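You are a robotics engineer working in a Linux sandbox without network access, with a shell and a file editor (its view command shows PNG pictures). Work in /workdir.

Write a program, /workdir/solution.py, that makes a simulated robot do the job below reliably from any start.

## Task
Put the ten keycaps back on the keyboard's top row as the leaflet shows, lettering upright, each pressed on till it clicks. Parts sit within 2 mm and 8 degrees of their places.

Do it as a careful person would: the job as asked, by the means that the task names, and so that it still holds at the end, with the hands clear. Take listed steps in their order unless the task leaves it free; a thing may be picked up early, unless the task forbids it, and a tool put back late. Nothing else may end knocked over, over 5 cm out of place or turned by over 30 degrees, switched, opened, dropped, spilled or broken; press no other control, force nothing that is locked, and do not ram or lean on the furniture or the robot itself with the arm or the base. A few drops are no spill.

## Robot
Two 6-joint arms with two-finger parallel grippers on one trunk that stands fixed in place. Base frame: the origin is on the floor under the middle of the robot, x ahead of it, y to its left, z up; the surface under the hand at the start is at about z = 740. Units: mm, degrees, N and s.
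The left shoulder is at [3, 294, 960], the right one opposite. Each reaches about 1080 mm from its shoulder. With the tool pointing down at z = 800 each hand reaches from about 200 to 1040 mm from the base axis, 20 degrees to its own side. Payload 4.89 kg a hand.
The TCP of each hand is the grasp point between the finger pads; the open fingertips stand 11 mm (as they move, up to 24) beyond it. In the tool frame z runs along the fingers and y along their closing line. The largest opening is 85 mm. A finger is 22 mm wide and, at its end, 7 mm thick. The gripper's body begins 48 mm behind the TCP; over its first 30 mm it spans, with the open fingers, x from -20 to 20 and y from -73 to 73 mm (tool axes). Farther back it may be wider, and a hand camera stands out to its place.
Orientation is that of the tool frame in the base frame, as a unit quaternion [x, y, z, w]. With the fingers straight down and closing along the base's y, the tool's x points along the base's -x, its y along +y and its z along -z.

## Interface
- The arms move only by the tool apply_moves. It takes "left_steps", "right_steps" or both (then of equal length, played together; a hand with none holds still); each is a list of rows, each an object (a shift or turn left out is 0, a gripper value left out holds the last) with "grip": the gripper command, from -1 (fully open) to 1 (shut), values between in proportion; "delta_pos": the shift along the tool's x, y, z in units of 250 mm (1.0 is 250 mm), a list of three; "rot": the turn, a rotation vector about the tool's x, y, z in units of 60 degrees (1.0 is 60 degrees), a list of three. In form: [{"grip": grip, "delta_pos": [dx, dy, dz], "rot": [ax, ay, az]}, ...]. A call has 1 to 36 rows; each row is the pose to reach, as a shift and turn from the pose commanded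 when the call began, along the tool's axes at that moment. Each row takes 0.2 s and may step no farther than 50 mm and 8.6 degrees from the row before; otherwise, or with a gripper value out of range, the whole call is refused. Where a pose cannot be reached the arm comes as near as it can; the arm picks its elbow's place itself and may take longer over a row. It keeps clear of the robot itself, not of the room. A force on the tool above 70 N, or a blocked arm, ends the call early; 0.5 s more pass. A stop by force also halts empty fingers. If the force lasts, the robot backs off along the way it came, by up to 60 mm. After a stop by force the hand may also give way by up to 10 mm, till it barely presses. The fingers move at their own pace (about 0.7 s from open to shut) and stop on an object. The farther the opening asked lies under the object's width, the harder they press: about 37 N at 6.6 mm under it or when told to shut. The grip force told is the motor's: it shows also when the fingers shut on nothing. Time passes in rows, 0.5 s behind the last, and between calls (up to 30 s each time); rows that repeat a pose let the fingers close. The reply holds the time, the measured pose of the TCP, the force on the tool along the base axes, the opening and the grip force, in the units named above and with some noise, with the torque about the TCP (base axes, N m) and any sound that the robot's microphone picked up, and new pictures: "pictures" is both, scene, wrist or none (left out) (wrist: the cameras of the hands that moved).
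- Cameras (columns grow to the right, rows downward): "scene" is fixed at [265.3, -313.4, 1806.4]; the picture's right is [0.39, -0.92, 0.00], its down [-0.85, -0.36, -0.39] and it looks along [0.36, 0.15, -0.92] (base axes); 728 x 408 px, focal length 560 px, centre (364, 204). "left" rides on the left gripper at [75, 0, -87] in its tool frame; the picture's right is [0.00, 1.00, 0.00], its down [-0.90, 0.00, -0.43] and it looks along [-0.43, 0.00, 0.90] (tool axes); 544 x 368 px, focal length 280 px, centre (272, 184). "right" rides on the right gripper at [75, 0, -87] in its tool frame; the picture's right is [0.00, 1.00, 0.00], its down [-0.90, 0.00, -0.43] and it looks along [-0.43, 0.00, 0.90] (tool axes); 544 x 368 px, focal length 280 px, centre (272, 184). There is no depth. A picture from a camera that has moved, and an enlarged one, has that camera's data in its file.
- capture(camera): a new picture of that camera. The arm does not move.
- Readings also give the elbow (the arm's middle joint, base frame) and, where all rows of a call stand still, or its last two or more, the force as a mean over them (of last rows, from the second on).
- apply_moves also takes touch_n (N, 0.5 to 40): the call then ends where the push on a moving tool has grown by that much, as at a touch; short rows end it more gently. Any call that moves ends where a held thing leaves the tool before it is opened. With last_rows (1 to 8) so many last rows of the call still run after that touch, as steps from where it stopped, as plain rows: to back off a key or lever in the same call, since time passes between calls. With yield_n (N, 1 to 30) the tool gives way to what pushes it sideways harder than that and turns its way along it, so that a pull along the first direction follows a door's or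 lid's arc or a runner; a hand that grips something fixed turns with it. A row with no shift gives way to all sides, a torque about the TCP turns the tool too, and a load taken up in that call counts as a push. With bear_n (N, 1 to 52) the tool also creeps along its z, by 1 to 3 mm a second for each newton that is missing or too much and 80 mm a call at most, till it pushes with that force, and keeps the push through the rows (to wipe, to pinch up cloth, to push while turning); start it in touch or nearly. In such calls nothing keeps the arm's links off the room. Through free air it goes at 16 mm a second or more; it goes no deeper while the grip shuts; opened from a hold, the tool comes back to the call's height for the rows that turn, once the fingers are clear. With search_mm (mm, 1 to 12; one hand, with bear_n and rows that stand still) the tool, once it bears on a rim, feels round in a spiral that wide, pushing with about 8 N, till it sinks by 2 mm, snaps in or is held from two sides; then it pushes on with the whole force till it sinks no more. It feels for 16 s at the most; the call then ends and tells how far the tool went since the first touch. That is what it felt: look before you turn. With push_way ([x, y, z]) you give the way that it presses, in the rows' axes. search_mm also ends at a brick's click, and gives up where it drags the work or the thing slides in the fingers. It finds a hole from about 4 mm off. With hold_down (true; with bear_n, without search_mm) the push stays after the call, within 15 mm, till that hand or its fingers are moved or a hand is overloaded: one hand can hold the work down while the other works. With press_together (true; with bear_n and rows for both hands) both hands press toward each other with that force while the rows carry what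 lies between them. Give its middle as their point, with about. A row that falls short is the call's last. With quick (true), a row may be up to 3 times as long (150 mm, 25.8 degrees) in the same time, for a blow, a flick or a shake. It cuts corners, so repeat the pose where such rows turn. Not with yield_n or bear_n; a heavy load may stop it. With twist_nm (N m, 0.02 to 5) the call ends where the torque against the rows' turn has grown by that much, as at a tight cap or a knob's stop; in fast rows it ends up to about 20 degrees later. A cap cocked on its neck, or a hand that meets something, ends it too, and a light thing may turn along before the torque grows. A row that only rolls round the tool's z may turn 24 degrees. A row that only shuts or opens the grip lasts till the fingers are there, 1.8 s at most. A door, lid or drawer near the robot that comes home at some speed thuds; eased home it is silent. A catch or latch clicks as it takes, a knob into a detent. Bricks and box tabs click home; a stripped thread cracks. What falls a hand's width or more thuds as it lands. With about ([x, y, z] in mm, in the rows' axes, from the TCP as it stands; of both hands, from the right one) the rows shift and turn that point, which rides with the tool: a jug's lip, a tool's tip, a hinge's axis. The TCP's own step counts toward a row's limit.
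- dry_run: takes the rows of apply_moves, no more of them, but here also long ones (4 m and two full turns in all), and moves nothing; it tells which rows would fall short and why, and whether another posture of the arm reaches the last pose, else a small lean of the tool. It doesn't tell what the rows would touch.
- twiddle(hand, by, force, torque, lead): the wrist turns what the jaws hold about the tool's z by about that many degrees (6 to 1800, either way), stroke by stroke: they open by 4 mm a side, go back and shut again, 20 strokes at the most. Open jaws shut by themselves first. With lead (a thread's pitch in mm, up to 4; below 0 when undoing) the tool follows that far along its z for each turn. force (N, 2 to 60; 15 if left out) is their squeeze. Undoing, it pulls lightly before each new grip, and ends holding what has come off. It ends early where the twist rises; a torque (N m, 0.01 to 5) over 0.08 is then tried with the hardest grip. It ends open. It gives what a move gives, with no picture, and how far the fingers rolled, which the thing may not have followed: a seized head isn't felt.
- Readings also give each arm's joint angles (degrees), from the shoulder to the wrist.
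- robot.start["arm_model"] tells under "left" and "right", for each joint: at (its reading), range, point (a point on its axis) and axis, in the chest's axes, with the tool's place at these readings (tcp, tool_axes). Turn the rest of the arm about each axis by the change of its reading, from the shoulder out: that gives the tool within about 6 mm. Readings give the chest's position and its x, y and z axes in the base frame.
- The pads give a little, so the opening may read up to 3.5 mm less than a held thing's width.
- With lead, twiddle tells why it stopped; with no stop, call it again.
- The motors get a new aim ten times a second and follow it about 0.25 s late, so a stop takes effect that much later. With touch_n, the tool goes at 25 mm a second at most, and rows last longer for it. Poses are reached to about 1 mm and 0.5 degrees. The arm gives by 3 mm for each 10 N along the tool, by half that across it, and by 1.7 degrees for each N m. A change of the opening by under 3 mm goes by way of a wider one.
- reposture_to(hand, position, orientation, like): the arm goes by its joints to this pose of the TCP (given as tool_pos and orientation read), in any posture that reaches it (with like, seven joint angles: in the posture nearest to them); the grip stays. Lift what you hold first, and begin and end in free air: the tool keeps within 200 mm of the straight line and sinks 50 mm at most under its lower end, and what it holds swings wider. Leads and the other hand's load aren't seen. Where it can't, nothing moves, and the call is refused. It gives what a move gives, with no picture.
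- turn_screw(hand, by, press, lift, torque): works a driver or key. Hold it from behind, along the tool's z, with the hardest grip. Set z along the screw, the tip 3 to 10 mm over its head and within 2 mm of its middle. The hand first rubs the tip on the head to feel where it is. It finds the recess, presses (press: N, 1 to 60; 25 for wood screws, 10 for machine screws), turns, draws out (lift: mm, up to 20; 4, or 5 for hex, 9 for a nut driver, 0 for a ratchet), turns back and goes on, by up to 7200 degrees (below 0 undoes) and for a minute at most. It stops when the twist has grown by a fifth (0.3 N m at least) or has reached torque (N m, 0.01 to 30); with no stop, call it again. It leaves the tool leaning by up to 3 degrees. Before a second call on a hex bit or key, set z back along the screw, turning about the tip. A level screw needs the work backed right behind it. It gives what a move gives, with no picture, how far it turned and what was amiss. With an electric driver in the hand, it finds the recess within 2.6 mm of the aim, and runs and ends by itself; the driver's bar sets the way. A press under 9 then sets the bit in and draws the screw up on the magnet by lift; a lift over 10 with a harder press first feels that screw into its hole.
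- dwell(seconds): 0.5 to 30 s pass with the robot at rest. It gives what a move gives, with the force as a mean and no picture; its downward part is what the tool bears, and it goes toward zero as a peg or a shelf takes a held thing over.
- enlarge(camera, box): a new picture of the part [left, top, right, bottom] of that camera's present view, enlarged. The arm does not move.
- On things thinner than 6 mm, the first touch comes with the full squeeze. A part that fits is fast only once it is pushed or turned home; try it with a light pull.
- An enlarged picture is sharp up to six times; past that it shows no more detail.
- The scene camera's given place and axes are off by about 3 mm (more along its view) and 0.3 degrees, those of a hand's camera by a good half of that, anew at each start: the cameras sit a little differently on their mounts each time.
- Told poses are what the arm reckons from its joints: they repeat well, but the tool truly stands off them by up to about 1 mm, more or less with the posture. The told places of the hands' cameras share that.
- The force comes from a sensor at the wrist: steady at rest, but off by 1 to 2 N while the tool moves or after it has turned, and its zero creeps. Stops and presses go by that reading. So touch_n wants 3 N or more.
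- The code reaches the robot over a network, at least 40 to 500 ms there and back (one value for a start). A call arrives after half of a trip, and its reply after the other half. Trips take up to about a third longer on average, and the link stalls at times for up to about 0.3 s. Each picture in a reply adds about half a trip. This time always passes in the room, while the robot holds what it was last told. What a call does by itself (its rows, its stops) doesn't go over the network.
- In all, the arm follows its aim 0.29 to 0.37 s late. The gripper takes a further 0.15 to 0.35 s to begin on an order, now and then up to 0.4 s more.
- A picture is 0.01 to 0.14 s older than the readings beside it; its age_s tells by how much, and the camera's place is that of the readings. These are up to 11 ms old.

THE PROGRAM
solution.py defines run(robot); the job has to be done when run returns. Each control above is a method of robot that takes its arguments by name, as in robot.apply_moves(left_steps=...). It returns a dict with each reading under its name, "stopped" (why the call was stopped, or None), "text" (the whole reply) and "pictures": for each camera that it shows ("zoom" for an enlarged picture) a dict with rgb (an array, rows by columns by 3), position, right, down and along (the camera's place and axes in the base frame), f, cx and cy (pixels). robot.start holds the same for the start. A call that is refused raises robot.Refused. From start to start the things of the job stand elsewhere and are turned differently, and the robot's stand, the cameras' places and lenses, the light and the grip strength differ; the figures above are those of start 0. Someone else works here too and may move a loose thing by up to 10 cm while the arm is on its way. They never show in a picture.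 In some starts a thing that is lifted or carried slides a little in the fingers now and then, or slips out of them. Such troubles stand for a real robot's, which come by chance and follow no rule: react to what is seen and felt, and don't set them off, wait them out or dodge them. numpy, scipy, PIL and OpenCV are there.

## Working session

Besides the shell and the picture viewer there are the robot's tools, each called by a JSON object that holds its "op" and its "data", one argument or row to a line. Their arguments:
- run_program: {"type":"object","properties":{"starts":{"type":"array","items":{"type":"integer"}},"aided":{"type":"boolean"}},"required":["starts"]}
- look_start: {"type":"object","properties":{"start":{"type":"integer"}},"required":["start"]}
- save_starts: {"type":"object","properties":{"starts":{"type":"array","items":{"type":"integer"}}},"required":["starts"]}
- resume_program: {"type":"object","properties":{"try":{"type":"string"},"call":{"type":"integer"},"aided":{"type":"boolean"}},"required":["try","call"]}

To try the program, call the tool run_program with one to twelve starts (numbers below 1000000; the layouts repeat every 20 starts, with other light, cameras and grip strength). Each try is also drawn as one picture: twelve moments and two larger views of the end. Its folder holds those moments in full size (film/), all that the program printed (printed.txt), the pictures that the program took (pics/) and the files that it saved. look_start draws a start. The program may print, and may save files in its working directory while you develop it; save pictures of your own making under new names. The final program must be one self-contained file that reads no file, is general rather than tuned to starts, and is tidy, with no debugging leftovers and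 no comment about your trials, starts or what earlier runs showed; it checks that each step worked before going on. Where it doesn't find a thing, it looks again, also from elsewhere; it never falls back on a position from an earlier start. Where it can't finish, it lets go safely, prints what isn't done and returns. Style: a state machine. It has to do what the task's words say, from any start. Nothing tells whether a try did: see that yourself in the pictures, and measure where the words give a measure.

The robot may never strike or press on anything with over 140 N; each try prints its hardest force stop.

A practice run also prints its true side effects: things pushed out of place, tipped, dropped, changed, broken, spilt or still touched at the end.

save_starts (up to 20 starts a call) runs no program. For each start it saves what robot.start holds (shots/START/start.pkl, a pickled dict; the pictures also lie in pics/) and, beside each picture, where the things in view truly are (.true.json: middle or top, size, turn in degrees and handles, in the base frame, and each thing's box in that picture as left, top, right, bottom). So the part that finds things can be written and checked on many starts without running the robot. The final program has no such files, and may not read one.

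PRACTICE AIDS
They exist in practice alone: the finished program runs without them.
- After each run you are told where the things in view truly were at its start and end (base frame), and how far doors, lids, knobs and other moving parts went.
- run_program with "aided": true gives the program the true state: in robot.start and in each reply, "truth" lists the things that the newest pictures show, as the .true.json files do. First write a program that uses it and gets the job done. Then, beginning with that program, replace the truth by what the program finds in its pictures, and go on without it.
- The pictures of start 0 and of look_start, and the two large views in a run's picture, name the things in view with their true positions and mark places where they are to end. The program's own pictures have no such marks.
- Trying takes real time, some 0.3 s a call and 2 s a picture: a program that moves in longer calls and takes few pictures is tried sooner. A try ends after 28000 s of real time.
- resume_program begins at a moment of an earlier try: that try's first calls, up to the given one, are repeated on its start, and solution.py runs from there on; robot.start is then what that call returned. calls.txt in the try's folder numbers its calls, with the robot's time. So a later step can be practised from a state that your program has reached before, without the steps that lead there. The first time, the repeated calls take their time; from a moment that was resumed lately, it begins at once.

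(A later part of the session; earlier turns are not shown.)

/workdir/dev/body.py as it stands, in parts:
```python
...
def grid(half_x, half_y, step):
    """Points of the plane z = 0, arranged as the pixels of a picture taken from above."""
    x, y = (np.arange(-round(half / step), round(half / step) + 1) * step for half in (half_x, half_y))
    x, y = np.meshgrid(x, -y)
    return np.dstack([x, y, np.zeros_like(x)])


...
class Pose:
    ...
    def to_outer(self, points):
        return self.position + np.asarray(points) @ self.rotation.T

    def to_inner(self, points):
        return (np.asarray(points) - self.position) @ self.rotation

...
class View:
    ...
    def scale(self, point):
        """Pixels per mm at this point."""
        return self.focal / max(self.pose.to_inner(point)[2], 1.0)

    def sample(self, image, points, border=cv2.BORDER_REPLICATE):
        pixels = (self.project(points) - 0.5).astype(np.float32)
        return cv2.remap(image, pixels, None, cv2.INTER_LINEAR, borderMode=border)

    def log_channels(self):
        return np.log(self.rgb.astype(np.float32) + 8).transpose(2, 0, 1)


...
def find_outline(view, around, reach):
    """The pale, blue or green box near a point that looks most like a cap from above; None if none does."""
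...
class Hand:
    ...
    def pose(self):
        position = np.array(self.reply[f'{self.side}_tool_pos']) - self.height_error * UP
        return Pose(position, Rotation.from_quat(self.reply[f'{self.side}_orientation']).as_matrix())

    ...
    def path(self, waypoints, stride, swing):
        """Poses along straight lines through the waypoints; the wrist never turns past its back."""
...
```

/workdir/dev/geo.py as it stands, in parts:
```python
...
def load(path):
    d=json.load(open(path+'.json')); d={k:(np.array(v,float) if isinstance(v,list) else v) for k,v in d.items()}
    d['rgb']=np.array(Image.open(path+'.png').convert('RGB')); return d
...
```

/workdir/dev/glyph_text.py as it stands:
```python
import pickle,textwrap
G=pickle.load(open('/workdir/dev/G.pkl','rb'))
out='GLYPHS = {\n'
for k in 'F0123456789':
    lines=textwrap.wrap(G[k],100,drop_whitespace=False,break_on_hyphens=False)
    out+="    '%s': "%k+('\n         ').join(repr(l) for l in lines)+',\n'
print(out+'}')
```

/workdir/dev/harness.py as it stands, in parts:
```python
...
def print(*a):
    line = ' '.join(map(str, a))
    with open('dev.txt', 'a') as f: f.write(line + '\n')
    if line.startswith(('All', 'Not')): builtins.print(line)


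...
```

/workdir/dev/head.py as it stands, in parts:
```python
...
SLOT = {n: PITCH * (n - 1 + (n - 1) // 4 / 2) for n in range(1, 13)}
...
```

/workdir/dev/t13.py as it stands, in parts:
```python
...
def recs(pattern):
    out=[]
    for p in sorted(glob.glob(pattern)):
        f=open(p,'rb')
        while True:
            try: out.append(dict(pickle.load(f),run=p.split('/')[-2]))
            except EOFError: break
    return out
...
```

```bash
cd /workdir && python3 - <<'E'
import sys; sys.path.insert(0,'/workdir/dev')
from t13 import *
import load
load.find_outline.raw=True
def cons(view,cap):
    red, green, blue = view.log_channels()
    paleness = cv2.GaussianBlur(blue + 2 * (green - red), (0, 0), 0.25 * view.scale(cap.pose.position))
    ins=np.median(view.sample(paleness, cap.pose.to_outer(grid(cap.size[0]/2-1,cap.size[1]/2-1,.5))))
    g=grid(22,22,.5); ring=np.abs(g[...,:2]).max(2)>11
    out=view.sample(paleness, cap.pose.to_outer(g),cv2.BORDER_REFLECT)[ring]
    return (ins-np.percentile(out,[50,60,70,80])).round(2)
R=recs('/workdir/runs/021*/outlines.pkl'); seen=[]; rows=[]
for r in R:
    if r['d']<14 or r['score']<0.48 or r['contrast']<0.2: continue
    x,y,_=r['row'].to_inner(r['pos'])
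    if any(np.hypot(x-SLOT[n],y)<7 for n in r['seated']): continue
    if any(np.linalg.norm(r['pos']-p)<3 and abs(z-r['view'].pose.position[2])<20 for p,z in seen): continue
    seen.append((r['pos'],r['view'].pose.position[2]))
    cap=load.find_outline(r['view'],r['around'],r['reach'])
    rows.append((round(x),round(y),round(cap.match,2),round(r['view'].pose.position[2]),cons(r['view'],cap).tolist()))
for r in sorted(rows,key=lambda r:-r[4][2])[:22]: print('F',r)
rng=np.random.default_rng(0); out=[]
for r in (7,9,13,18):
    L=pickle.load(open(f'/workdir/runs/016_start{r}/strays.pkl','rb'))
    for n,t,v in L['top']:
        c=np.array(t['centre']); cap=load.find_outline(v,c+np.r_[rng.uniform(-4,4,2),4],10)
        out.append((cons(v,cap).tolist(),round(cap.match,2),n,c[2],t['tilt']))
for o in sorted(out,key=lambda o:o[0][2])[:9]: print('T',o)
E
```

```text
F (242, -19, 0.97, 1066, [1.48, 1.3, 1.23, 1.09])
F (70, 16, 0.75, 1066, [1.21, 1.19, 1.16, 1.13])
F (50, 15, 0.81, 1068, [1.16, 1.14, 1.09, 0.65])
F (243, -18, 1.0, 939, [1.47, 1.22, 1.03, 0.99])
F (45, 8, 0.48, 1066, [1.02, 0.99, 0.86, 0.02])
F (-50, 11, 0.52, 1066, [0.84, 0.79, 0.76, 0.74])
F (-4, -3, 0.53, 1066, [0.91, 0.87, 0.56, 0.29])
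F (107, 8, 0.49, 1066, [0.97, 0.94, 0.54, -0.01])
F (241, -9, 0.54, 1066, [1.02, 0.67, 0.5, 0.34])
F (124, 7, 0.5, 1065, [0.95, 0.91, 0.45, -0.01])
F (-32, -15, 0.52, 1069, [1.01, 0.83, 0.39, 0.28])
F (27, 7, 0.49, 1065, [1.01, 0.96, 0.29, 0.03])
F (-29, -17, 0.54, 1066, [1.1, 0.44, 0.29, 0.23])
F (107, -8, 0.48, 1068, [0.44, 0.36, 0.06, 0.01])
F (-36, -31, 0.67, 1065, [0.82, 0.51, 0.06, -0.04])
F (109, 9, 0.49, 939, [1.13, 0.96, 0.05, -0.13])
F (140, -4, 0.48, 1067, [0.93, 0.33, 0.03, 0.0])
F (65, -50, 0.98, 1068, [0.02, 0.01, 0.01, -0.0])
F (222, -108, 0.7, 1068, [0.6, 0.05, 0.0, -0.01])
F (143, 7, 0.5, 1065, [0.91, 0.66, -0.0, -0.04])
F (46, -49, 0.97, 1068, [0.03, 0.01, -0.01, -0.03])
F (84, -49, 0.96, 1068, [0.01, 0.0, -0.01, -0.02])
T ([0.33, 0.3, 0.29, 0.27], 0.92, 1, 775.0, 0)
T ([0.42, 0.36, 0.31, 0.25], 0.88, 9, 762.0, 97)
T ([0.69, 0.38, 0.35, 0.27], 0.53, 4, 766.0, 84)
T ([0.54, 0.43, 0.39, 0.23], 0.63, 10, 766.0, 124)
T ([0.46, 0.45, 0.44, 0.43], 0.99, 2, 749.0, 180)
T ([0.48, 0.46, 0.45, 0.44], 0.99, 4, 749.0, 180)
T ([0.54, 0.49, 0.45, 0.42], 0.96, 4, 775.0, 180)
T ([0.57, 0.52, 0.49, 0.39], 0.86, 3, 762.0, 97)
T ([0.58, 0.55, 0.53, 0.52], 0.99, 4, 753.0, 94)
```

```bash
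cd /workdir && cat dev/head.py && wc -l dev/body.py && sed -n 1,420p dev/body.py
```

```text
"""Puts the keycaps F1 to F10 back on the top row of a keyboard.

The hand cameras find the row by its red switch stems and tell the caps apart by their lettering.
Each cap is gripped at its front and back, carried low, measured in the hand, lined up with a seated
neighbour and pressed on till it clicks. A cap that lies with its lettering hidden is found by its
outline and rolled upright. Lengths are in mm, angles in degrees, forces in N.
"""
from collections import Counter
from dataclasses import dataclass, replace
from enum import Enum, auto
from itertools import product
from typing import Optional

import cv2
import numpy as np
from scipy.ndimage import map_coordinates
from scipy.optimize import least_squares
from scipy.spatial.transform import Rotation

TABLE = 740.0
WORK_Z = TABLE + 80         # TCP height for close looks and for moving an empty hand
SURVEY_Z = TABLE + 270
UP = np.array([0.0, 0.0, 1.0])

# The row's frame lies on top of a seated F1, with x toward F12 and y toward the keyboard's back.
# The leaflet shows the caps in the order of their numbers, in groups of four.
PITCH = 19.05
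SLOT = {n: PITCH * (n - 1 + (n - 1) // 4 / 2) for n in range(1, 13)}
WANTED = range(10, 0, -1)
FIXED = (11, 12)
PLATE_Z, SWITCH_Z, STEM_Z, SEATED_Z = TABLE + 14, TABLE + 17, TABLE + 22.5, TABLE + 30
KEYBOARD_MIDDLE = np.array([95.25, -52.4, 0.0])
KEYBOARD_HALF = np.array([152.0, 70.0])
NUMBER_ROW_Y = -21.8        # where the other keys begin
CAP_WIDTH = 18.0
CAP_HEIGHT = 10.0

FINGERTIP = 24.2            # beyond the TCP, at the small openings used here
FINGER_HALF = 11.0
OPEN, READY, HOLD, SHUT = 85.0, 22.5, 10.5, 0.0
LEAST_GRIP_DEPTH = 3.0
CARRY_GAP = 10.0            # between a carried cap and what lies under it
ROLL_FROM, ROLL_TO = -32.0, 50.0
FINGER_ROW = 215            # the fingers cover a hand camera's picture below this row
GOOD_MATCH = 0.96
ATTEMPTS = 16               # for each cap, before the others get their turn
MOST_STEPS = 600

# Outlines of the lettering in steps of 0.05 mm; a slash begins another ring.
1098 dev/body.py


# ---------------------------------------------------------------- geometry

def turn(vector):
    return Rotation.from_rotvec(vector, degrees=True).as_matrix()


def wrap(angle):
    return (angle + 180) % 360 - 180


def downward(yaw, lean=0.0):
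    """Tool orientation with the fingers down: at yaw 0 they close along the base's y; lean lifts the camera."""
    return turn(yaw * UP) @ np.diag([-1.0, 1.0, -1.0]) @ turn((0, lean, 0))


def at_height(point, z):
    return np.array([point[0], point[1], z])


def apart(first, second):
    """The distance between points as seen from above."""
    return np.linalg.norm((np.asarray(first) - second)[..., :2], axis=-1)


def grid(half_x, half_y, step):
    """Points of the plane z = 0, arranged as the pixels of a picture taken from above."""
    x, y = (np.arange(-round(half / step), round(half / step) + 1) * step for half in (half_x, half_y))
    x, y = np.meshgrid(x, -y)
    return np.dstack([x, y, np.zeros_like(x)])


def disc(diameter):
    size = 2 * int(diameter / 2) + 1
    return cv2.getStructuringElement(cv2.MORPH_ELLIPSE, (size, size))


@dataclass
class Pose:
    position: np.ndarray
    rotation: np.ndarray

    @classmethod
    def of(cls, values):
        """The pose given by a shift and a rotation vector."""
        return cls(np.asarray(values[:3], float), turn(values[3:]))

    def __matmul__(self, other):
        return Pose(self.to_outer(other.position), self.rotation @ other.rotation)

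    def inverse(self):
        return Pose(-self.position @ self.rotation, self.rotation.T)

    def to_outer(self, points):
        return self.position + np.asarray(points) @ self.rotation.T

    def to_inner(self, points):
        return (np.asarray(points) - self.position) @ self.rotation

    def shifted(self, shift):
        return Pose(self.position + shift, self.rotation)

    def at_height(self, z):
        return Pose(at_height(self.position, z), self.rotation)

    def offset_to(self, other):
        """Shift and rotation vector that lead to the other pose, along this pose's axes."""
        step = self.inverse() @ other
        return np.r_[step.position, Rotation.from_matrix(step.rotation).as_rotvec(degrees=True)]

    def near(self, other, distance, angle):
        offset = self.offset_to(other)
        return np.linalg.norm(offset[:3]) <= distance and np.linalg.norm(offset[3:]) <= angle

    @property
    def yaw(self):
        return np.degrees(np.arctan2(-self.rotation[0, 1], self.rotation[1, 1]))

    @property
    def tilt(self):
        return np.degrees(np.arccos(np.clip(self.rotation[2, 2], -1, 1)))


def level(position, yaw):
    return Pose(np.asarray(position, float), turn(yaw * UP))


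# ---------------------------------------------------------------- vision

class View:
    """A picture with the pose of its camera."""

    def __init__(self, picture, correction):
        self.rgb = picture['rgb']
        self.focal = picture['f']
        self.centre = np.array([picture['cx'], picture['cy']])
        axes = np.column_stack([picture[name] for name in ('right', 'down', 'along')])
        self.told = Pose(np.array(picture['position']), axes)
        self.pose = self.told @ Pose.of(correction)

    def project(self, points):
        local = self.pose.to_inner(points)
        return self.centre + self.focal * local[..., :2] / np.maximum(local[..., 2:], 1.0)

    def on_plane(self, pixels, z):
        flat = (np.asarray(pixels) - self.centre) / self.focal
        rays = np.insert(flat, 2, 1.0, axis=-1) @ self.pose.rotation.T
        return self.pose.position + rays * (z - self.pose.position[2]) / rays[..., 2:]

    def scale(self, point):
        """Pixels per mm at this point."""
        return self.focal / max(self.pose.to_inner(point)[2], 1.0)

    def sample(self, image, points, border=cv2.BORDER_REPLICATE):
        pixels = (self.project(points) - 0.5).astype(np.float32)
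        return cv2.remap(image, pixels, None, cv2.INTER_LINEAR, borderMode=border)

    def log_channels(self):
        return np.log(self.rgb.astype(np.float32) + 8).transpose(2, 0, 1)


@dataclass
class Cap:
    """A cap's pose lies on its top face, with x along the lettering and y toward the lettering's top.

    A cap whose lettering is hidden has no number; its pose and size are those of a level box around it.
    """
    number: Optional[int]
    pose: Pose
    match: float = 1.0
    size: tuple = (CAP_WIDTH, CAP_WIDTH, CAP_HEIGHT)

    def corners(self):
        return self.pose.to_outer(np.array(list(product((-0.5, 0.5), (-0.5, 0.5), (-1, 0)))) * self.size)


def draw_label(number):
    """The lettering of a cap, on 20 by 20 mm at 0.05 mm a pixel."""
    rings = [np.array([point.split(',') for point in ring.split()], float) + (101 * place, 0)
             for place, sign in enumerate(f'F{number}') for ring in GLYPHS[sign].split('/')]
    corners = np.vstack(rings)
    middle = (corners.min(0) + corners.max(0)) / 2
    scale = np.array([4, -4]) * (1.0 if number < 10 else 0.823)
    canvas = np.zeros((1600, 1600), np.uint8)
    cv2.fillPoly(canvas, [np.int32((ring - middle) * scale + 800) for ring in rings], 1)
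    return cv2.resize(canvas.astype(np.float32), (400, 400), interpolation=cv2.INTER_AREA)


def label_templates(points, blur):
    pixels = (points[..., :2] * (20, -20) + 199.5).astype(np.float32)
    return {n: cv2.remap(cv2.GaussianBlur(draw_label(n), (0, 0), 20 * blur), pixels, None, cv2.INTER_LINEAR)
            for n in SLOT}


COARSE_LABELS = label_templates(grid(6.6, 4.5, 0.3), 0.35)
FINE_POINTS = grid(6.6, 4.2, 0.2)
FINE_LABELS = label_templates(FINE_POINTS, 0.25)


def evened(patch):
    """A patch with its contrast evened out across shadows, as a unit vector."""
    patch = patch - cv2.GaussianBlur(patch, (0, 0), 4)
    power = cv2.GaussianBlur(patch ** 2, (0, 0), 4)
    values = (patch / np.sqrt(power + power.mean() + 1e-9)).ravel()
    return (values - values.mean()) / (values.std() * np.sqrt(values.size) + 1e-9)


def fit_label(view, ink, number, guess, tilt):
    """Refines a label's pose; tilt is how far its face may be expected to lean from the guess."""
    wanted = evened(FINE_LABELS[number])
    restraint = 0.014 / np.array([20, 20, 20, tilt, tilt, 40])

    def errors(values):
        pixels = view.project((guess @ Pose.of(values)).to_outer(FINE_POINTS)) - 0.5
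        seen = map_coordinates(ink, [pixels[..., 1], pixels[..., 0]], order=1, mode='nearest', output=float)
        return np.r_[evened(seen) - wanted, values * restraint]

    def slopes(values):
        return np.column_stack([errors(values + d) - errors(values - d) for d in 0.05 * np.eye(6)]) / 0.1

    fit = least_squares(errors, np.zeros(6), slopes, method='lm', x_scale=1.0, max_nfev=30, ftol=1e-4)
    return Cap(number, guess @ Pose.of(fit.x), 1 - np.sum(fit.fun[:-6] ** 2) / 2)


def read_label(view, plane, reach, numbers, tilt):
    """The best of these labels within reach of the plane's origin, at any turn; None if none matches."""
    scale = view.scale(plane.position)
    grey = cv2.GaussianBlur(view.rgb.max(2).astype(np.float32), (0, 0), max(0.5, 0.1 * scale))
    ink = 1 - grey / (cv2.morphologyEx(grey, cv2.MORPH_CLOSE, disc(3 * scale)) + 4)
    ink = cv2.GaussianBlur(ink, (0, 0), 0.2 * scale)
    points, places = grid(reach + 6.6, reach + 4.5, 0.3), grid(reach, reach, 0.3)
    scores, guesses = Counter(), {}
    for angle in range(0, 360, 10):
        frame = plane @ level((0, 0, 0), angle)
        patch = view.sample(ink, frame.to_outer(points))
        for number in numbers:
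            matches = cv2.matchTemplate(patch, COARSE_LABELS[number], cv2.TM_CCOEFF_NORMED)
            _, score, _, (column, row) = cv2.minMaxLoc(matches)
            if score > max(scores[number], 0.55):
                scores[number], guesses[number] = score, frame @ level(places[row, column], 0)
    fits = [fit_label(view, ink, number, guesses[number], tilt) for number, _ in scores.most_common(4)]
    return max((cap for cap in fits if cap.match >= GOOD_MATCH), key=lambda cap: cap.match, default=None)


def find_outline(view, around, reach):
    """The pale, blue or green box near a point that looks most like a cap from above; None if none does."""
    step, rim = 0.4, 30
    red, green, blue = view.log_channels()
    paleness = cv2.GaussianBlur(blue + 2 * (green - red), (0, 0), 0.25 * view.scale(around))
    points = grid(reach + rim * step, reach + rim * step, step)
    fits = []
    for yaw in range(0, 180, 4):
        places = level(around, yaw).to_outer(points)
        patch = view.sample(paleness, places)
        down, right = (np.tanh(4 * (np.roll(patch, -2, axis) - np.roll(patch, 2, axis))) for axis in (0, 1))
        for width in (CAP_HEIGHT, 13.0, 15.5, CAP_WIDTH, 20.5):
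            half_x, half_y = int(CAP_WIDTH / 2 / step), round(width / 2 / step)
            ends, sides = cv2.blur(right, (1, 2 * half_y - 3)), cv2.blur(down, (2 * half_x - 3, 1))
            edges = np.array([np.roll(ends, half_x, 1), -np.roll(ends, -half_x, 1),
                              np.roll(sides, half_y, 0), -np.roll(sides, -half_y, 0)])[:, rim:-rim, rim:-rim]
            _, score, _, (column, row) = cv2.minMaxLoc((edges.mean(0) + edges.min(0)) / 2)
            fits.append(Cap(None, level(places[row + rim, column + rim], yaw), score, (CAP_WIDTH, width, CAP_WIDTH)))
    cap = max(fits, key=lambda fit: fit.match)
    inside, outside = (np.median(view.sample(paleness, cap.pose.to_outer(grid(*half, 0.5))))
                       for half in (np.array(cap.size[:2]) / 2 - 1, (22, 22)))
    cap.contrast = inside - outside  # DEV
    if getattr(find_outline, 'raw', False): return cap  # DEV
    return cap if cap.match > 0.45 and inside - outside > 0.25 else None


def cap_blobs(view):
    """Pixels of cap-sized patches that are paler, bluer or greener than their ground, the clearest first."""
    step, z = 2.0, TABLE + CAP_HEIGHT
    half = 1.25 * (view.pose.position[2] - z)
    points = view.on_plane([view.centre[0], FINGER_ROW / 2], z) + grid(half, half, step)
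    red, green, blue = view.log_channels()
    strength = 0
    for feature in (blue, green - red + 3):
        flat = np.uint8(np.clip(40 * view.sample(feature, points), 0, 255))
        solid = cv2.morphologyEx(cv2.medianBlur(flat, 5), cv2.MORPH_OPEN, disc(10 / step))
        ground = np.maximum(cv2.medianBlur(flat, 21), cv2.morphologyEx(solid, cv2.MORPH_OPEN, disc(28 / step)))
        strength = np.maximum(strength, (solid.astype(np.float32) - ground) / 40)
    strength = cv2.GaussianBlur(strength, (0, 0), 4 / step)
    pixels = view.project(points)
    peaks = (strength == cv2.dilate(strength, disc(20 / step))) & (strength > 0.2)
    peaks &= np.all((pixels > 8) & (pixels < (view.rgb.shape[1] - 8, FINGER_ROW)), axis=2)
    return pixels[peaks][np.argsort(-strength[peaks])]


def stem_pixels(view):
    """Middles of the red patches that have the size of a switch stem."""
    red, green, _ = cv2.GaussianBlur(view.rgb.astype(np.float32), (0, 0), 0.8).transpose(2, 0, 1)
    _, _, boxes, middles = cv2.connectedComponentsWithStats(np.uint8(red > 1.6 * green + 8))
    pixels = []
    for (left, top, width, height, area), middle in zip(boxes[1:], middles[1:] + 0.5):
        whole = left > 1 and top > 1 and left + width < red.shape[1] - 1 and top + height < FINGER_ROW
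        if whole and 5 < np.sqrt(area) / view.scale(view.on_plane(middle, STEM_Z)) < 12:
            pixels.append(middle)
    return np.reshape(pixels, (-1, 2))


def stem_places(row):
    return row.to_outer([(SLOT[n], 0, STEM_Z - SEATED_Z) for n in WANTED])


def find_row(view):
    """The row's frame, from the pattern of its bare stems; None if too few of them show."""
    spots = view.on_plane(stem_pixels(view), STEM_Z) @ (1, 1j, 0)
    pattern = np.array([SLOT[n] for n in WANTED])
    first, second, slot_a, slot_b = np.meshgrid(spots, spots, pattern, pattern)
    wide = slot_b - slot_a > 4 * PITCH
    heading = (second - first)[wide] / (slot_b - slot_a)[wide]
    origin = first[wide] - heading * slot_a[wide]
    if not len(origin):
        return None
    misses = np.abs((origin[:, None] + heading[:, None] * pattern)[..., None] - spots).min(2)
    scores = np.maximum(1 - (misses / 3) ** 2, 0).sum(1) * (np.abs(np.abs(heading) - 1) < 0.1)
    best = scores.argmax()
    if scores[best] < 8.2:
        return None
    return level((origin[best].real, origin[best].imag, SEATED_Z), np.angle(heading[best], deg=True))


def calibrate(views, row):
    """The correction of a camera's mount, and the row's frame, that make its views of the stems agree."""
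    seen = [stem_pixels(view) for view in views]
    restraint = 0.3 / np.array([4, 4, 8, 0.25, 0.25, 0.25, 20, 20, 5])

    def row_at(values):
        return row @ level((values[6], values[7], 0), values[8])

    def errors(values):
        stems, found = stem_places(row_at(values))[:, :2], []
        for view, pixels in zip(views, seen):
            view.pose = view.told @ Pose.of(values[:6])
            misses = view.on_plane(pixels, STEM_Z)[:, None, :2] - stems
            found.append(misses[np.arange(len(misses)), np.linalg.norm(misses, axis=2).argmin(1)].ravel())
        return np.concatenate(found + [values * restraint])

    fit = least_squares(errors, np.zeros(9), loss='soft_l1', f_scale=0.5)
    fit = least_squares(errors, fit.x, loss='cauchy', f_scale=0.5)
    agreeing = np.sum(np.linalg.norm(fit.fun[:-9].reshape(-1, 2), axis=1) < 1.2)
    print('DEV calibration', fit.x.round(2), agreeing, [len(s) for s in seen], np.abs(fit.fun[:-9]).mean().round(2))
    return (fit.x[:6], row_at(fit.x)) if agreeing >= 15 else None


# ---------------------------------------------------------------- room for the hand

class TableMap:
    """How high things may stand on the table, judged from where bare wood shows."""
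    STEP = 2.0
    TRAY_FLOOR, TRAY_RIM = 4.0, 9.0
    LEAFLET_SLOPE, LEAFLET_HEIGHT = 1.6, 265.0

    def __init__(self, row, views):
        self.frame = row.at_height(TABLE) @ level(KEYBOARD_MIDDLE, 0)
        local = grid(640, 420, self.STEP)
        self.cells = self.frame.to_outer(local)
        wood = np.any([view.sample(self.wood_in(view), self.cells, cv2.BORDER_CONSTANT) for view in views], axis=0)
        covered = cv2.morphologyEx(np.uint8(~wood), cv2.MORPH_OPEN, disc(26 / self.STEP))
        self.height = np.where(cv2.erode(covered, disc(16 / self.STEP)), self.TRAY_FLOOR, self.TRAY_RIM * covered)
        self.height[np.all(np.abs(local[..., :2]) <= KEYBOARD_HALF, axis=2)] = PLATE_Z - TABLE
        # Whatever stands well behind the keyboard is taken to rise as the leaflet does.
        self.standing = (local[..., 1] > 2 * KEYBOARD_HALF[1]) & (covered > 0)
        for line in np.flatnonzero(self.standing.any(1))[::-1]:
            risen = self.height[line + 1] + self.LEAFLET_SLOPE * self.STEP
            self.height[line] = covered[line] * np.clip(risen, self.TRAY_RIM, self.LEAFLET_HEIGHT)

    @staticmethod
    def wood_in(view):
        red, _, blue = view.log_channels()
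        warmth = cv2.GaussianBlur(red - blue, (0, 0), 0.8)
        usual = np.percentile(warmth[:FINGER_ROW], 85)
        return np.uint8((warmth > 0.55 * usual) & (view.rgb[..., 0] > 55))

    def index(self, points):
        steps = np.rint(self.frame.to_inner(points) / self.STEP).astype(int)
        rows, columns = self.height.shape
        return np.clip(rows // 2 - steps[..., 1], 0, rows - 1), np.clip(columns // 2 + steps[..., 0], 0, columns - 1)

    def free_spot(self, near, caps):
        """The place on the table nearest to the given one with room for a leaning hand."""
        room = self.STEP * cv2.distanceTransform(np.uint8(self.height == 0), cv2.DIST_L2, 5)
        for cap in caps:
            room = np.minimum(room, apart(self.cells, cap.pose.position))
        cost = apart(self.cells, near) - 5 * np.minimum(room, 70)
        return self.cells[np.unravel_index(cost.argmin(), cost.shape)]


def block_heights(points, blocks):
    """The height under each point of level blocks, each given by the pose of its top and its half sizes."""
    heights = np.full(points.shape[:-1], TABLE)
    for top, half in blocks:
        inside = np.all(np.abs(top.to_inner(points)[..., :2]) <= half, axis=-1)
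        heights = np.maximum(heights, inside * top.position[2])
    return heights


def hand_shape(closed, opened, margin):
    """Points that fill the hand, in its frame, while the fingers go between two openings."""
    near, far = closed / 2, opened / 2
    boxes = [((-FINGER_HALF, near, 14), (FINGER_HALF, far + 7, FINGERTIP), margin),
             ((-FINGER_HALF, near, -5), (FINGER_HALF, far + 14, 13), margin),
             ((-20, 0, -30), (20, 45, -8), 2 * margin),
             ((-20, 0, -72), (20, 70, -33), 2 * margin),
             ((-60, 0, -130), (100, 42, -74), 2 * margin)]
    halves = [list(product(np.linspace(low[0] - grow, high[0] + grow, 9), np.linspace(low[1] - grow, high[1] + grow, 5),
                           np.linspace(low[2], high[2], 3))) for low, high, grow in boxes]
    return np.vstack([np.vstack(halves) * (1, side, 1) for side in (-1, 1)])


def rise_needed(poses, shape, heights):
    """How far each pose must rise for a shape to clear the ground; below 0 if it may still sink."""
    points = np.array([pose.to_outer(shape) for pose in poses])
    return (heights(points) - points[..., 2]).max(1)


def fingertips_at(point, rotation):
    """The tool's pose that puts the middle between the fingertips at this point."""
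    return Pose(point - FINGERTIP * rotation[:, 2], rotation)


# ---------------------------------------------------------------- hands

class Interrupted(Exception):
    """A move through free air didn't get to its end."""


class Hand:
    """One arm with its gripper and camera. All moves start from the measured pose."""

    def __init__(self, robot, side, parking):
        self.robot, self.side = robot, side
        self.outward = 1 if side == 'left' else -1
        self.parking = Pose(np.array([*parking, SURVEY_Z]), downward(0))
        self.reply = robot.start
        self.height_error = 0.0
        self.correction = np.zeros(6)
        self.lens = View(robot.start['pictures'][side], self.correction)
        self.mount = self.pose.inverse() @ self.lens.told
        self.clicked = False
        self.slots = set()

    @property
    def pose(self):
        position = np.array(self.reply[f'{self.side}_tool_pos']) - self.height_error * UP
        return Pose(position, Rotation.from_quat(self.reply[f'{self.side}_orientation']).as_matrix())

    @property
    def tip(self):
        return self.pose.to_outer(FINGERTIP * UP)

    @property
    def gap(self):
        return self.reply[f'{self.side}_finger_gap']

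    @property
    def holds_cap(self):
        return self.gap > HOLD + 2.5 and self.reply[f'{self.side}_grasp_force'] > 3
```

```bash
cd /workdir && sed -n 420,800p dev/body.py
```

```text
        return self.gap > HOLD + 2.5 and self.reply[f'{self.side}_grasp_force'] > 3

    def steps_to(self, poses):
        """The rows that lead through these poses; their turns go on smoothly past half a turn."""
        steps, last = [], np.zeros(3)
        for pose in poses:
            shift, rotation = self.pose.offset_to(pose).reshape(2, 3)
            other_way = rotation * (1 - 360 / max(np.linalg.norm(rotation), 1e-6))
            last = min(rotation, other_way, key=lambda option: np.linalg.norm(option - last))
            steps.append({'delta_pos': (shift / 250).tolist(), 'rot': (last / 60).tolist()})
        return steps

    def send(self, steps, **options):
        """Plays the steps; True if they all ran."""
        self.reply = self.robot.apply_moves(**{f'{self.side}_steps': steps}, **options)
        self.clicked |= 'snap' in str(self.reply.get('heard', ''))
        if self.reply['stopped'] or self.reply.get('heard'): print('DEV   ', self.side, self.reply['time_s'], self.pose.position.round(1), self.reply[f'{self.side}_wrist_force'], self.gap, self.reply['stopped'], self.reply.get('heard'))  # DEV
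        return not self.reply['stopped']

    def path(self, waypoints, stride, swing):
        """Poses along straight lines through the waypoints; the wrist never turns past its back."""
        poses = [self.pose]
        for goal in waypoints:
            ends = [goal]
            if abs(goal.yaw - poses[-1].yaw) > 150:
                middle = (goal.position + poses[-1].position) / 2
                ends.insert(0, Pose(middle, downward((goal.yaw + poses[-1].yaw) / 2)))
            for end in ends:
                start, offset = poses[-1], poses[-1].offset_to(end)
                count = int(np.ceil(max(np.linalg.norm(offset[:3]) / stride, np.linalg.norm(offset[3:]) / swing)))
                poses += [start @ Pose.of(offset * (index + 1) / count) for index in range(count)]
        return poses[1:] or poses

    def follow(self, waypoints, stride=40.0, **options):
        """Moves through the waypoints; True if nothing stopped the hand."""
        poses = self.path(waypoints, stride, 7.5)
        for first in range(0, len(poses), 20):
            steps = self.steps_to(poses[first:first + 20])
            if not self.send(steps + steps[-1:], **options):
                return False
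        return True

    def go(self, *waypoints, **options):
        """Moves through free air and makes sure that the hand has arrived."""
        for way in (waypoints, waypoints[-1:], waypoints[-1:]):
            if not self.follow(way, **options):
                raise Interrupted(self.reply['stopped'])
            if self.pose.near(waypoints[-1], 2.5, 2.5):
                return
        raise Interrupted('the arm fell short')

    def rise(self):
        self.go(self.pose.at_height(max(self.pose.position[2], WORK_Z)), stride=10.0)

    def feel(self, shift, force):
        """Creeps by this shift; True if the hand met something with this force on the way."""
        return not self.follow([self.pose.shifted(shift)], 1.0, touch_n=force)

    def reaches(self, *waypoints):
        steps = self.steps_to(self.path(waypoints, 400, 80))
        return 'fall short' not in self.robot.dry_run(**{f'{self.side}_steps': steps})['text']

    def set_gap(self, gap):
        self.send([{'grip': 1 - 2 * gap / OPEN}])

    def look(self):
        return View(self.robot.capture(camera=self.side)['pictures'][self.side], self.correction)

    def zoom(self, point, radius):
        """An enlarged view of the surroundings of a point."""
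        self.lens.pose = self.pose @ self.mount @ Pose.of(self.correction)
        size = np.array(self.lens.rgb.shape[1::-1], float)
        half = size * np.clip(radius * self.lens.scale(point) / size[1], 1 / 12, 1 / 2)
        middle = np.clip(self.lens.project(point), half, size - half)
        box = np.clip(np.r_[middle - half, middle + half], 0, np.r_[size, size])
        return View(self.robot.enlarge(camera=self.side, box=box.tolist())['pictures']['zoom'], self.correction)

    def read(self, plane, reach=9.0, numbers=SLOT, tilt=1.0):
        return read_label(self.zoom(plane.position, reach + 9), plane, reach, numbers, tilt)


# ---------------------------------------------------------------- the job

class State(Enum):
    FIND_ROW = auto()
    CALIBRATE = auto()
    SURVEY = auto()
    FEEL_TABLE = auto()
    CHOOSE = auto()
    SEARCH = auto()
    APPROACH = auto()
    GRASP = auto()
    CARRY = auto()
    SEAT = auto()
    VERIFY = auto()
    PRESS = auto()
    SET_DOWN = auto()
    ROLL = auto()
    RECOVER = auto()
    INSPECT = auto()
    FINISH = auto()
    DONE = auto()


@dataclass
class Grasp:
    pose: Pose
    opening: float
    crosswise: bool     # by the cap's sides, which leaves the fingers no room on the keyboard
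    cost: float


class Job:
    """The state machine: each state is the method of its name and returns the next state."""

    def __init__(self, robot):
        self.robot = robot
        self.hands = [Hand(robot, 'left', (420, 380)), Hand(robot, 'right', (420, -330))]
        self.hand = self.hands[0]
        self.row = None
        self.row_in_doubt = False
        self.map = None
        self.bench = None           # the free spot where a cap was last set down
        self.loose = {}             # number -> Cap
        self.seated = set(FIXED)
        self.last_seen = {}         # number -> where to look first for a cap that has gone
        self.dismissed = []         # places of outlines that turned out to be no cap
        self.attempts = Counter()
        self.retried = False
        self.steps = 0
        self.number = None          # the cap being worked on
        self.plan = None            # its Grasp
        self.held = None            # the Cap in the tool's frame
        self.target = None          # its pose when seated
        self.misses = Counter()     # crosswise or not -> grips that have failed
        self.pushes = 0
        self.presses = 0
        self.home = False           # it has clicked, or stands as low as a seated cap after a press

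    def run(self, state=State.FIND_ROW):
        while state is not State.DONE and self.steps < MOST_STEPS + 20:
            dev_checkpoint(self, state)  # DEV
            self.steps += 1
            try:
                state = getattr(self, state.name.lower())()
            except (Interrupted, self.robot.Refused) as trouble:
                print(f'{state.name} was interrupted: {trouble}')
                state = State.RECOVER
        if self.held:
            self.hand.set_gap(READY)
        missing = [f'F{n}' for n in sorted(set(WANTED) - self.seated)]
        print(f'Not done: {", ".join(missing)} not seated.' if missing else 'All ten keycaps are seated.')

    # ------------------------------------------------------------ places and heights

    def slot(self, number):
        return self.row @ level((SLOT[number], 0, 0), 0)

    def beside_keyboard(self, along, back, z):
        """A point given from the keyboard's middle."""
        return at_height(self.row.to_outer(KEYBOARD_MIDDLE + (along, back, 0)), z)

    def over_keyboard(self, point):
        return np.all(np.abs(self.row.to_inner(point) - KEYBOARD_MIDDLE)[:2] <= KEYBOARD_HALF)

    def in_place(self, cap, slot):
        """Whether a cap stands on the stem of this slot, pressed home or not."""
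        offset = slot.offset_to(cap.pose)
        return np.hypot(*offset[:2]) < 2.5 and offset[2] < 6 and np.linalg.norm(offset[3:]) < 8

    def other_caps(self):
        return [cap for number, cap in self.loose.items() if number != self.number]

    def keyboard_heights(self, points):
        front = KEYBOARD_MIDDLE[1] - KEYBOARD_HALF[1]
        blocks = [(*KEYBOARD_MIDDLE[:2], PLATE_Z, KEYBOARD_HALF),
                  (KEYBOARD_MIDDLE[0], (NUMBER_ROW_Y + front) / 2, SEATED_Z, (KEYBOARD_HALF[0], (NUMBER_ROW_Y - front) / 2))]
        blocks += [(x, 0, SEATED_Z, CAP_WIDTH / 2) for x in [-2 * PITCH] + [SLOT[n] for n in self.seated]]
        blocks += [(SLOT[n], 0, z, half) for n in set(SLOT) - self.seated for z, half in ((SWITCH_Z, 7), (STEM_Z, 4))]
        return block_heights(points, [(self.row @ level((x, y, z - SEATED_Z), 0), half) for x, y, z, half in blocks])

    def ground_heights(self, points):
        return np.maximum(self.keyboard_heights(points), TABLE + self.map.height[self.map.index(points)])

    def obstacle_heights(self, points):
        tops = [(level(cap.pose.position, cap.pose.yaw), CAP_WIDTH / 2) for cap in self.other_caps()]
        return np.maximum(self.ground_heights(points), block_heights(points, tops))

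    def free_spot(self):
        return self.map.free_spot(self.beside_keyboard(0, -150, TABLE), self.other_caps())

    # ------------------------------------------------------------ moving

    def route(self, hand, goal):
        """Waypoints to a goal: up first, and sideways travel or turning only well in front of the leaflet."""
        start = hand.pose.at_height(max(hand.pose.position[2], WORK_Z))
        if self.row is None or start.near(goal, 15, 15):
            return start, goal
        ends = [pose.shifted(-self.row.rotation[:, 1] * max(self.row.to_inner(pose.position)[1] + 40, 0))
                for pose in (start, goal)]
        return (start, *ends, goal)

    def travel(self, goal):
        self.hand.go(*self.route(self.hand, goal))

    def skim(self, goal):
        """Carries the held cap to above a goal, so low that it would come to no harm if it fell."""
        hand = self.hand
        z = hand.pose.position[2]
        waypoints = [pose.at_height(z) for pose in self.route(hand, goal.at_height(WORK_Z))]
        poses = [hand.pose] + hand.path(waypoints, 15, 7)
        shape = hand_shape(0, CAP_WIDTH, 12) + max(self.held.corners()[:, 2].max() - FINGERTIP, 0) * UP
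        rises = rise_needed(poses, shape, lambda points: np.maximum(self.obstacle_heights(points), TABLE + 9))
        index = np.arange(len(poses))
        rises = (rises - 8 * np.abs(index - index[:, None])).max(1) + CARRY_GAP
        poses = [pose.shifted(rise * UP) for pose, rise in zip(poses, rises)]
        print('DEV   skim', (z + rises - FINGERTIP - TABLE).round().astype(int).tolist())
        hand.go(poses[0], stride=10.0)
        hand.go(*poses[1:], stride=20.0)

    def park(self, hand):
        if not hand.pose.near(hand.parking, 10, 10):
            hand.go(*self.route(hand, hand.parking))

    def use(self, hand):
        """Makes this hand the working one, with the other out of its way."""
        for other in self.hands:
            if other is not hand:
                self.park(other)
        self.hand = hand

    def hands_for(self, point):
        """Both hands, the one on the point's side of the keyboard first."""
        middle = self.beside_keyboard(0, 0, TABLE)[1] / 2 if self.row else 0
        return self.hands if point[1] >= middle else self.hands[::-1]

    def go_over(self, point):
        """Brings a hand to this point, with its camera toward the robot; False if none gets there."""
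        goal = Pose(np.asarray(point, float), downward(0))
        for hand in self.hands_for(point):
            self.use(hand)
            if hand.reaches(*self.route(hand, goal)):
                self.travel(goal)
                return True
        return False

    def let_go(self):
        self.hand.set_gap(max(READY, self.hand.gap + 5))
        self.held = None
        self.hand.rise()

    # ------------------------------------------------------------ looking

    def blobs(self, view):
        """Where a view shows something that may be a cap."""
        pairs = [(view.on_plane(pixel, SEATED_Z + 5), view.on_plane(pixel, TABLE + CAP_HEIGHT))
                 for pixel in cap_blobs(view)[:24]]
        return [high if self.over_keyboard(high) else low for high, low in pairs]

    def is_known(self, point):
        known = [cap.pose.position for cap in self.other_caps()] + [self.slot(n).position for n in self.seated]
        return apart(known, point).min() < 7

    def identify(self, plane, reach, numbers):
        """The cap near a plane's origin: by one of these labels, else by its outline; None if there is none."""
        view = self.hand.zoom(plane.position, reach + 14)
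        cap = read_label(view, plane, reach, numbers, 12.0 if self.over_keyboard(plane.position) else 3.0)
        if cap:
            return cap
        cap = find_outline(view, plane.position, min(reach, 12.0))
        if cap is None or self.is_known(cap.pose.position) or self.map.standing[self.map.index(cap.pose.position)]:
            return None
        ground = np.median(self.ground_heights(cap.pose.to_outer(grid(6, 4, 2))))
        middle = view.on_plane(view.project(cap.pose.position), ground + 7)
        return replace(cap, pose=level(at_height(middle, ground + cap.size[2]), cap.pose.yaw))

    def measure_held(self):
        """Updates the held cap's pose in the hand; False if its lettering doesn't show there."""
        cap = self.hand.read(self.hand.pose @ self.held.pose, 6.0, [self.number], tilt=6.0)
        if cap:
            self.held = replace(cap, pose=self.hand.pose.inverse() @ cap.pose)
            print('DEV   held', self.held.pose.position.round(2), (self.held.pose.rotation[:, 2]).round(3), round(self.held.pose.yaw, 1), round(cap.match, 3))
        return cap is not None

    def lose_cap(self, place):
        self.loose.pop(self.number, None)
        self.last_seen[self.number] = place
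        self.misses.clear()
        return State.CHOOSE

    # ------------------------------------------------------------ planning a grip

    def on_bench(self, cap):
        """Whether a cap with hidden lettering lies where the left hand has room to roll it."""
        return cap.number is None and self.bench is not None and apart(cap.pose.position, self.bench) < 30

    def grasps(self, cap):
        """The ways to grip a cap, the best first."""
        corners = cap.corners()
        deepest = corners.mean(0) - (cap.size[2] / 2 - 2) * UP
        # The fingers are wider than the cap: their overhang is kept away from a seated neighbour.
        aside = 5 * ((self.number - 1 in self.seated) - (self.number + 1 in self.seated))
        stances = [(0, shift) for shift in (-8, -5, 0, 5, 8)]
        if self.over_keyboard(deepest):
            stances += [(-30, shift) for shift in (-14, -12, -10, -8, -6)]
        if self.on_bench(cap):
            stances = [(ROLL_FROM, 0)]
        options = []
        for quarter in range(4):
            facing, crosswise = cap.pose @ level((0, 0, 0), 90 * quarter), quarter % 2 == 1
            wanted_yaw, leeway = (90, 90) if self.on_bench(cap) else (0, 135)
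            if abs(facing.yaw - wanted_yaw) >= leeway or cap.size[not crosswise] != CAP_WIDTH:
                continue
            width = np.ptp(corners @ downward(facing.yaw)[:, 1])
            opening = width + (4.5 if cap.number else 8)
            rotations = [downward(facing.yaw, lean) for lean, _ in stances]
            poses = [fingertips_at(deepest + shift * rotation[:, 0], rotation)
                     for (_, shift), rotation in zip(stances, rotations)]
            # The hand must stay clear of the keys; it finds the lower things by feel.
            sure, tight, wide = (np.maximum(rise_needed(poses, hand_shape(width, opening, margin), heights) + 1, 0)
                                 for margin, heights in [(1, self.keyboard_heights), (1, self.obstacle_heights),
                                                         (7, self.obstacle_heights)])
            wanted_shift = aside * (quarter - 1) if cap.number and not crosswise else 0
            for index, (lean, shift) in enumerate(stances):
                cost = (tight[index] + 0.1 * wide[index] + 4 * self.misses[crosswise]
                        + 20 * abs(facing.rotation[2, 1]) + abs(facing.yaw - wanted_yaw) / 300
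                        + (3 if lean else 0.2 * abs(shift - wanted_shift)) + (2.5 if cap.number and crosswise else 0))
                options.append(Grasp(poses[index].shifted(sure[index] * UP), opening, crosswise, cost))
        return sorted(options, key=lambda grasp: grasp.cost)

    def plan_grasp(self, cap):
        """Takes the best grip that the working hand reaches; False if there is no good one."""
        grasps = self.grasps(cap)
        print('DEV   grasps', [(round(g.pose.yaw), round(180 - g.pose.tilt), round(g.cost, 1)) for g in grasps[:12:2]])
        refused = []
        for grasp in grasps:
            if any(grasp.pose.near(pose, 20, 5) for pose in refused):
                continue
            if self.hand.reaches(*self.route(self.hand, grasp.pose.at_height(WORK_Z)), grasp.pose):
                self.plan = grasp
                return True
            refused.append(grasp.pose)
        return False

    # ------------------------------------------------------------ states

    def find_row(self):
        """Finds the row by its bare stems or, where few of them are left, by the caps that stayed on."""
        for hand in self.hands:
            hand.set_gap(READY)
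        for x, y in [(690, 0), (600, 0), (690, -200), (690, 200), (760, 0), (500, 0), (560, -250), (560, 250)]:
            if not self.go_over((x, y, SURVEY_Z)):
                continue
            view = self.hand.look()
            row = find_row(view)
            if row is None and self.row_in_doubt:
                planes = [level(view.on_plane(pixel, SEATED_Z), 0) for pixel in cap_blobs(view)[:14]]
                cap = next(filter(None, (self.hand.read(plane, 25.0, FIXED) for plane in planes)), None)
                row = cap and level(at_height(cap.pose.position, SEATED_Z), cap.pose.yaw) @ level((-SLOT[cap.number], 0, 0), 0)
            if row:
                self.row, self.row_in_doubt = row, False
                return State.CALIBRATE
        print('The top row of the keyboard was not found.')
        return State.FINISH

    def calibrate(self):
        """Each hand views the stems from several sides, and learns which slots it reaches."""
        for hand in self.hands[::-1]:
            self.use(hand)
            spot = self.slot(3 if hand.outward > 0 else 8).position
            views = []
            for yaw, z in [(0, WORK_Z + 70), (90, WORK_Z + 10), (0, WORK_Z), (-90, WORK_Z + 10)]:
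                goal = Pose(at_height(spot, z), downward(self.row.yaw + 90 + yaw))
                if hand.reaches(*self.route(hand, goal)):
                    self.travel(goal)
                    views.append(hand.look())
            result = calibrate(views, self.row)
            if result:
                hand.correction, self.row = result
            hand.slots.clear()
            for number in WANTED:
```

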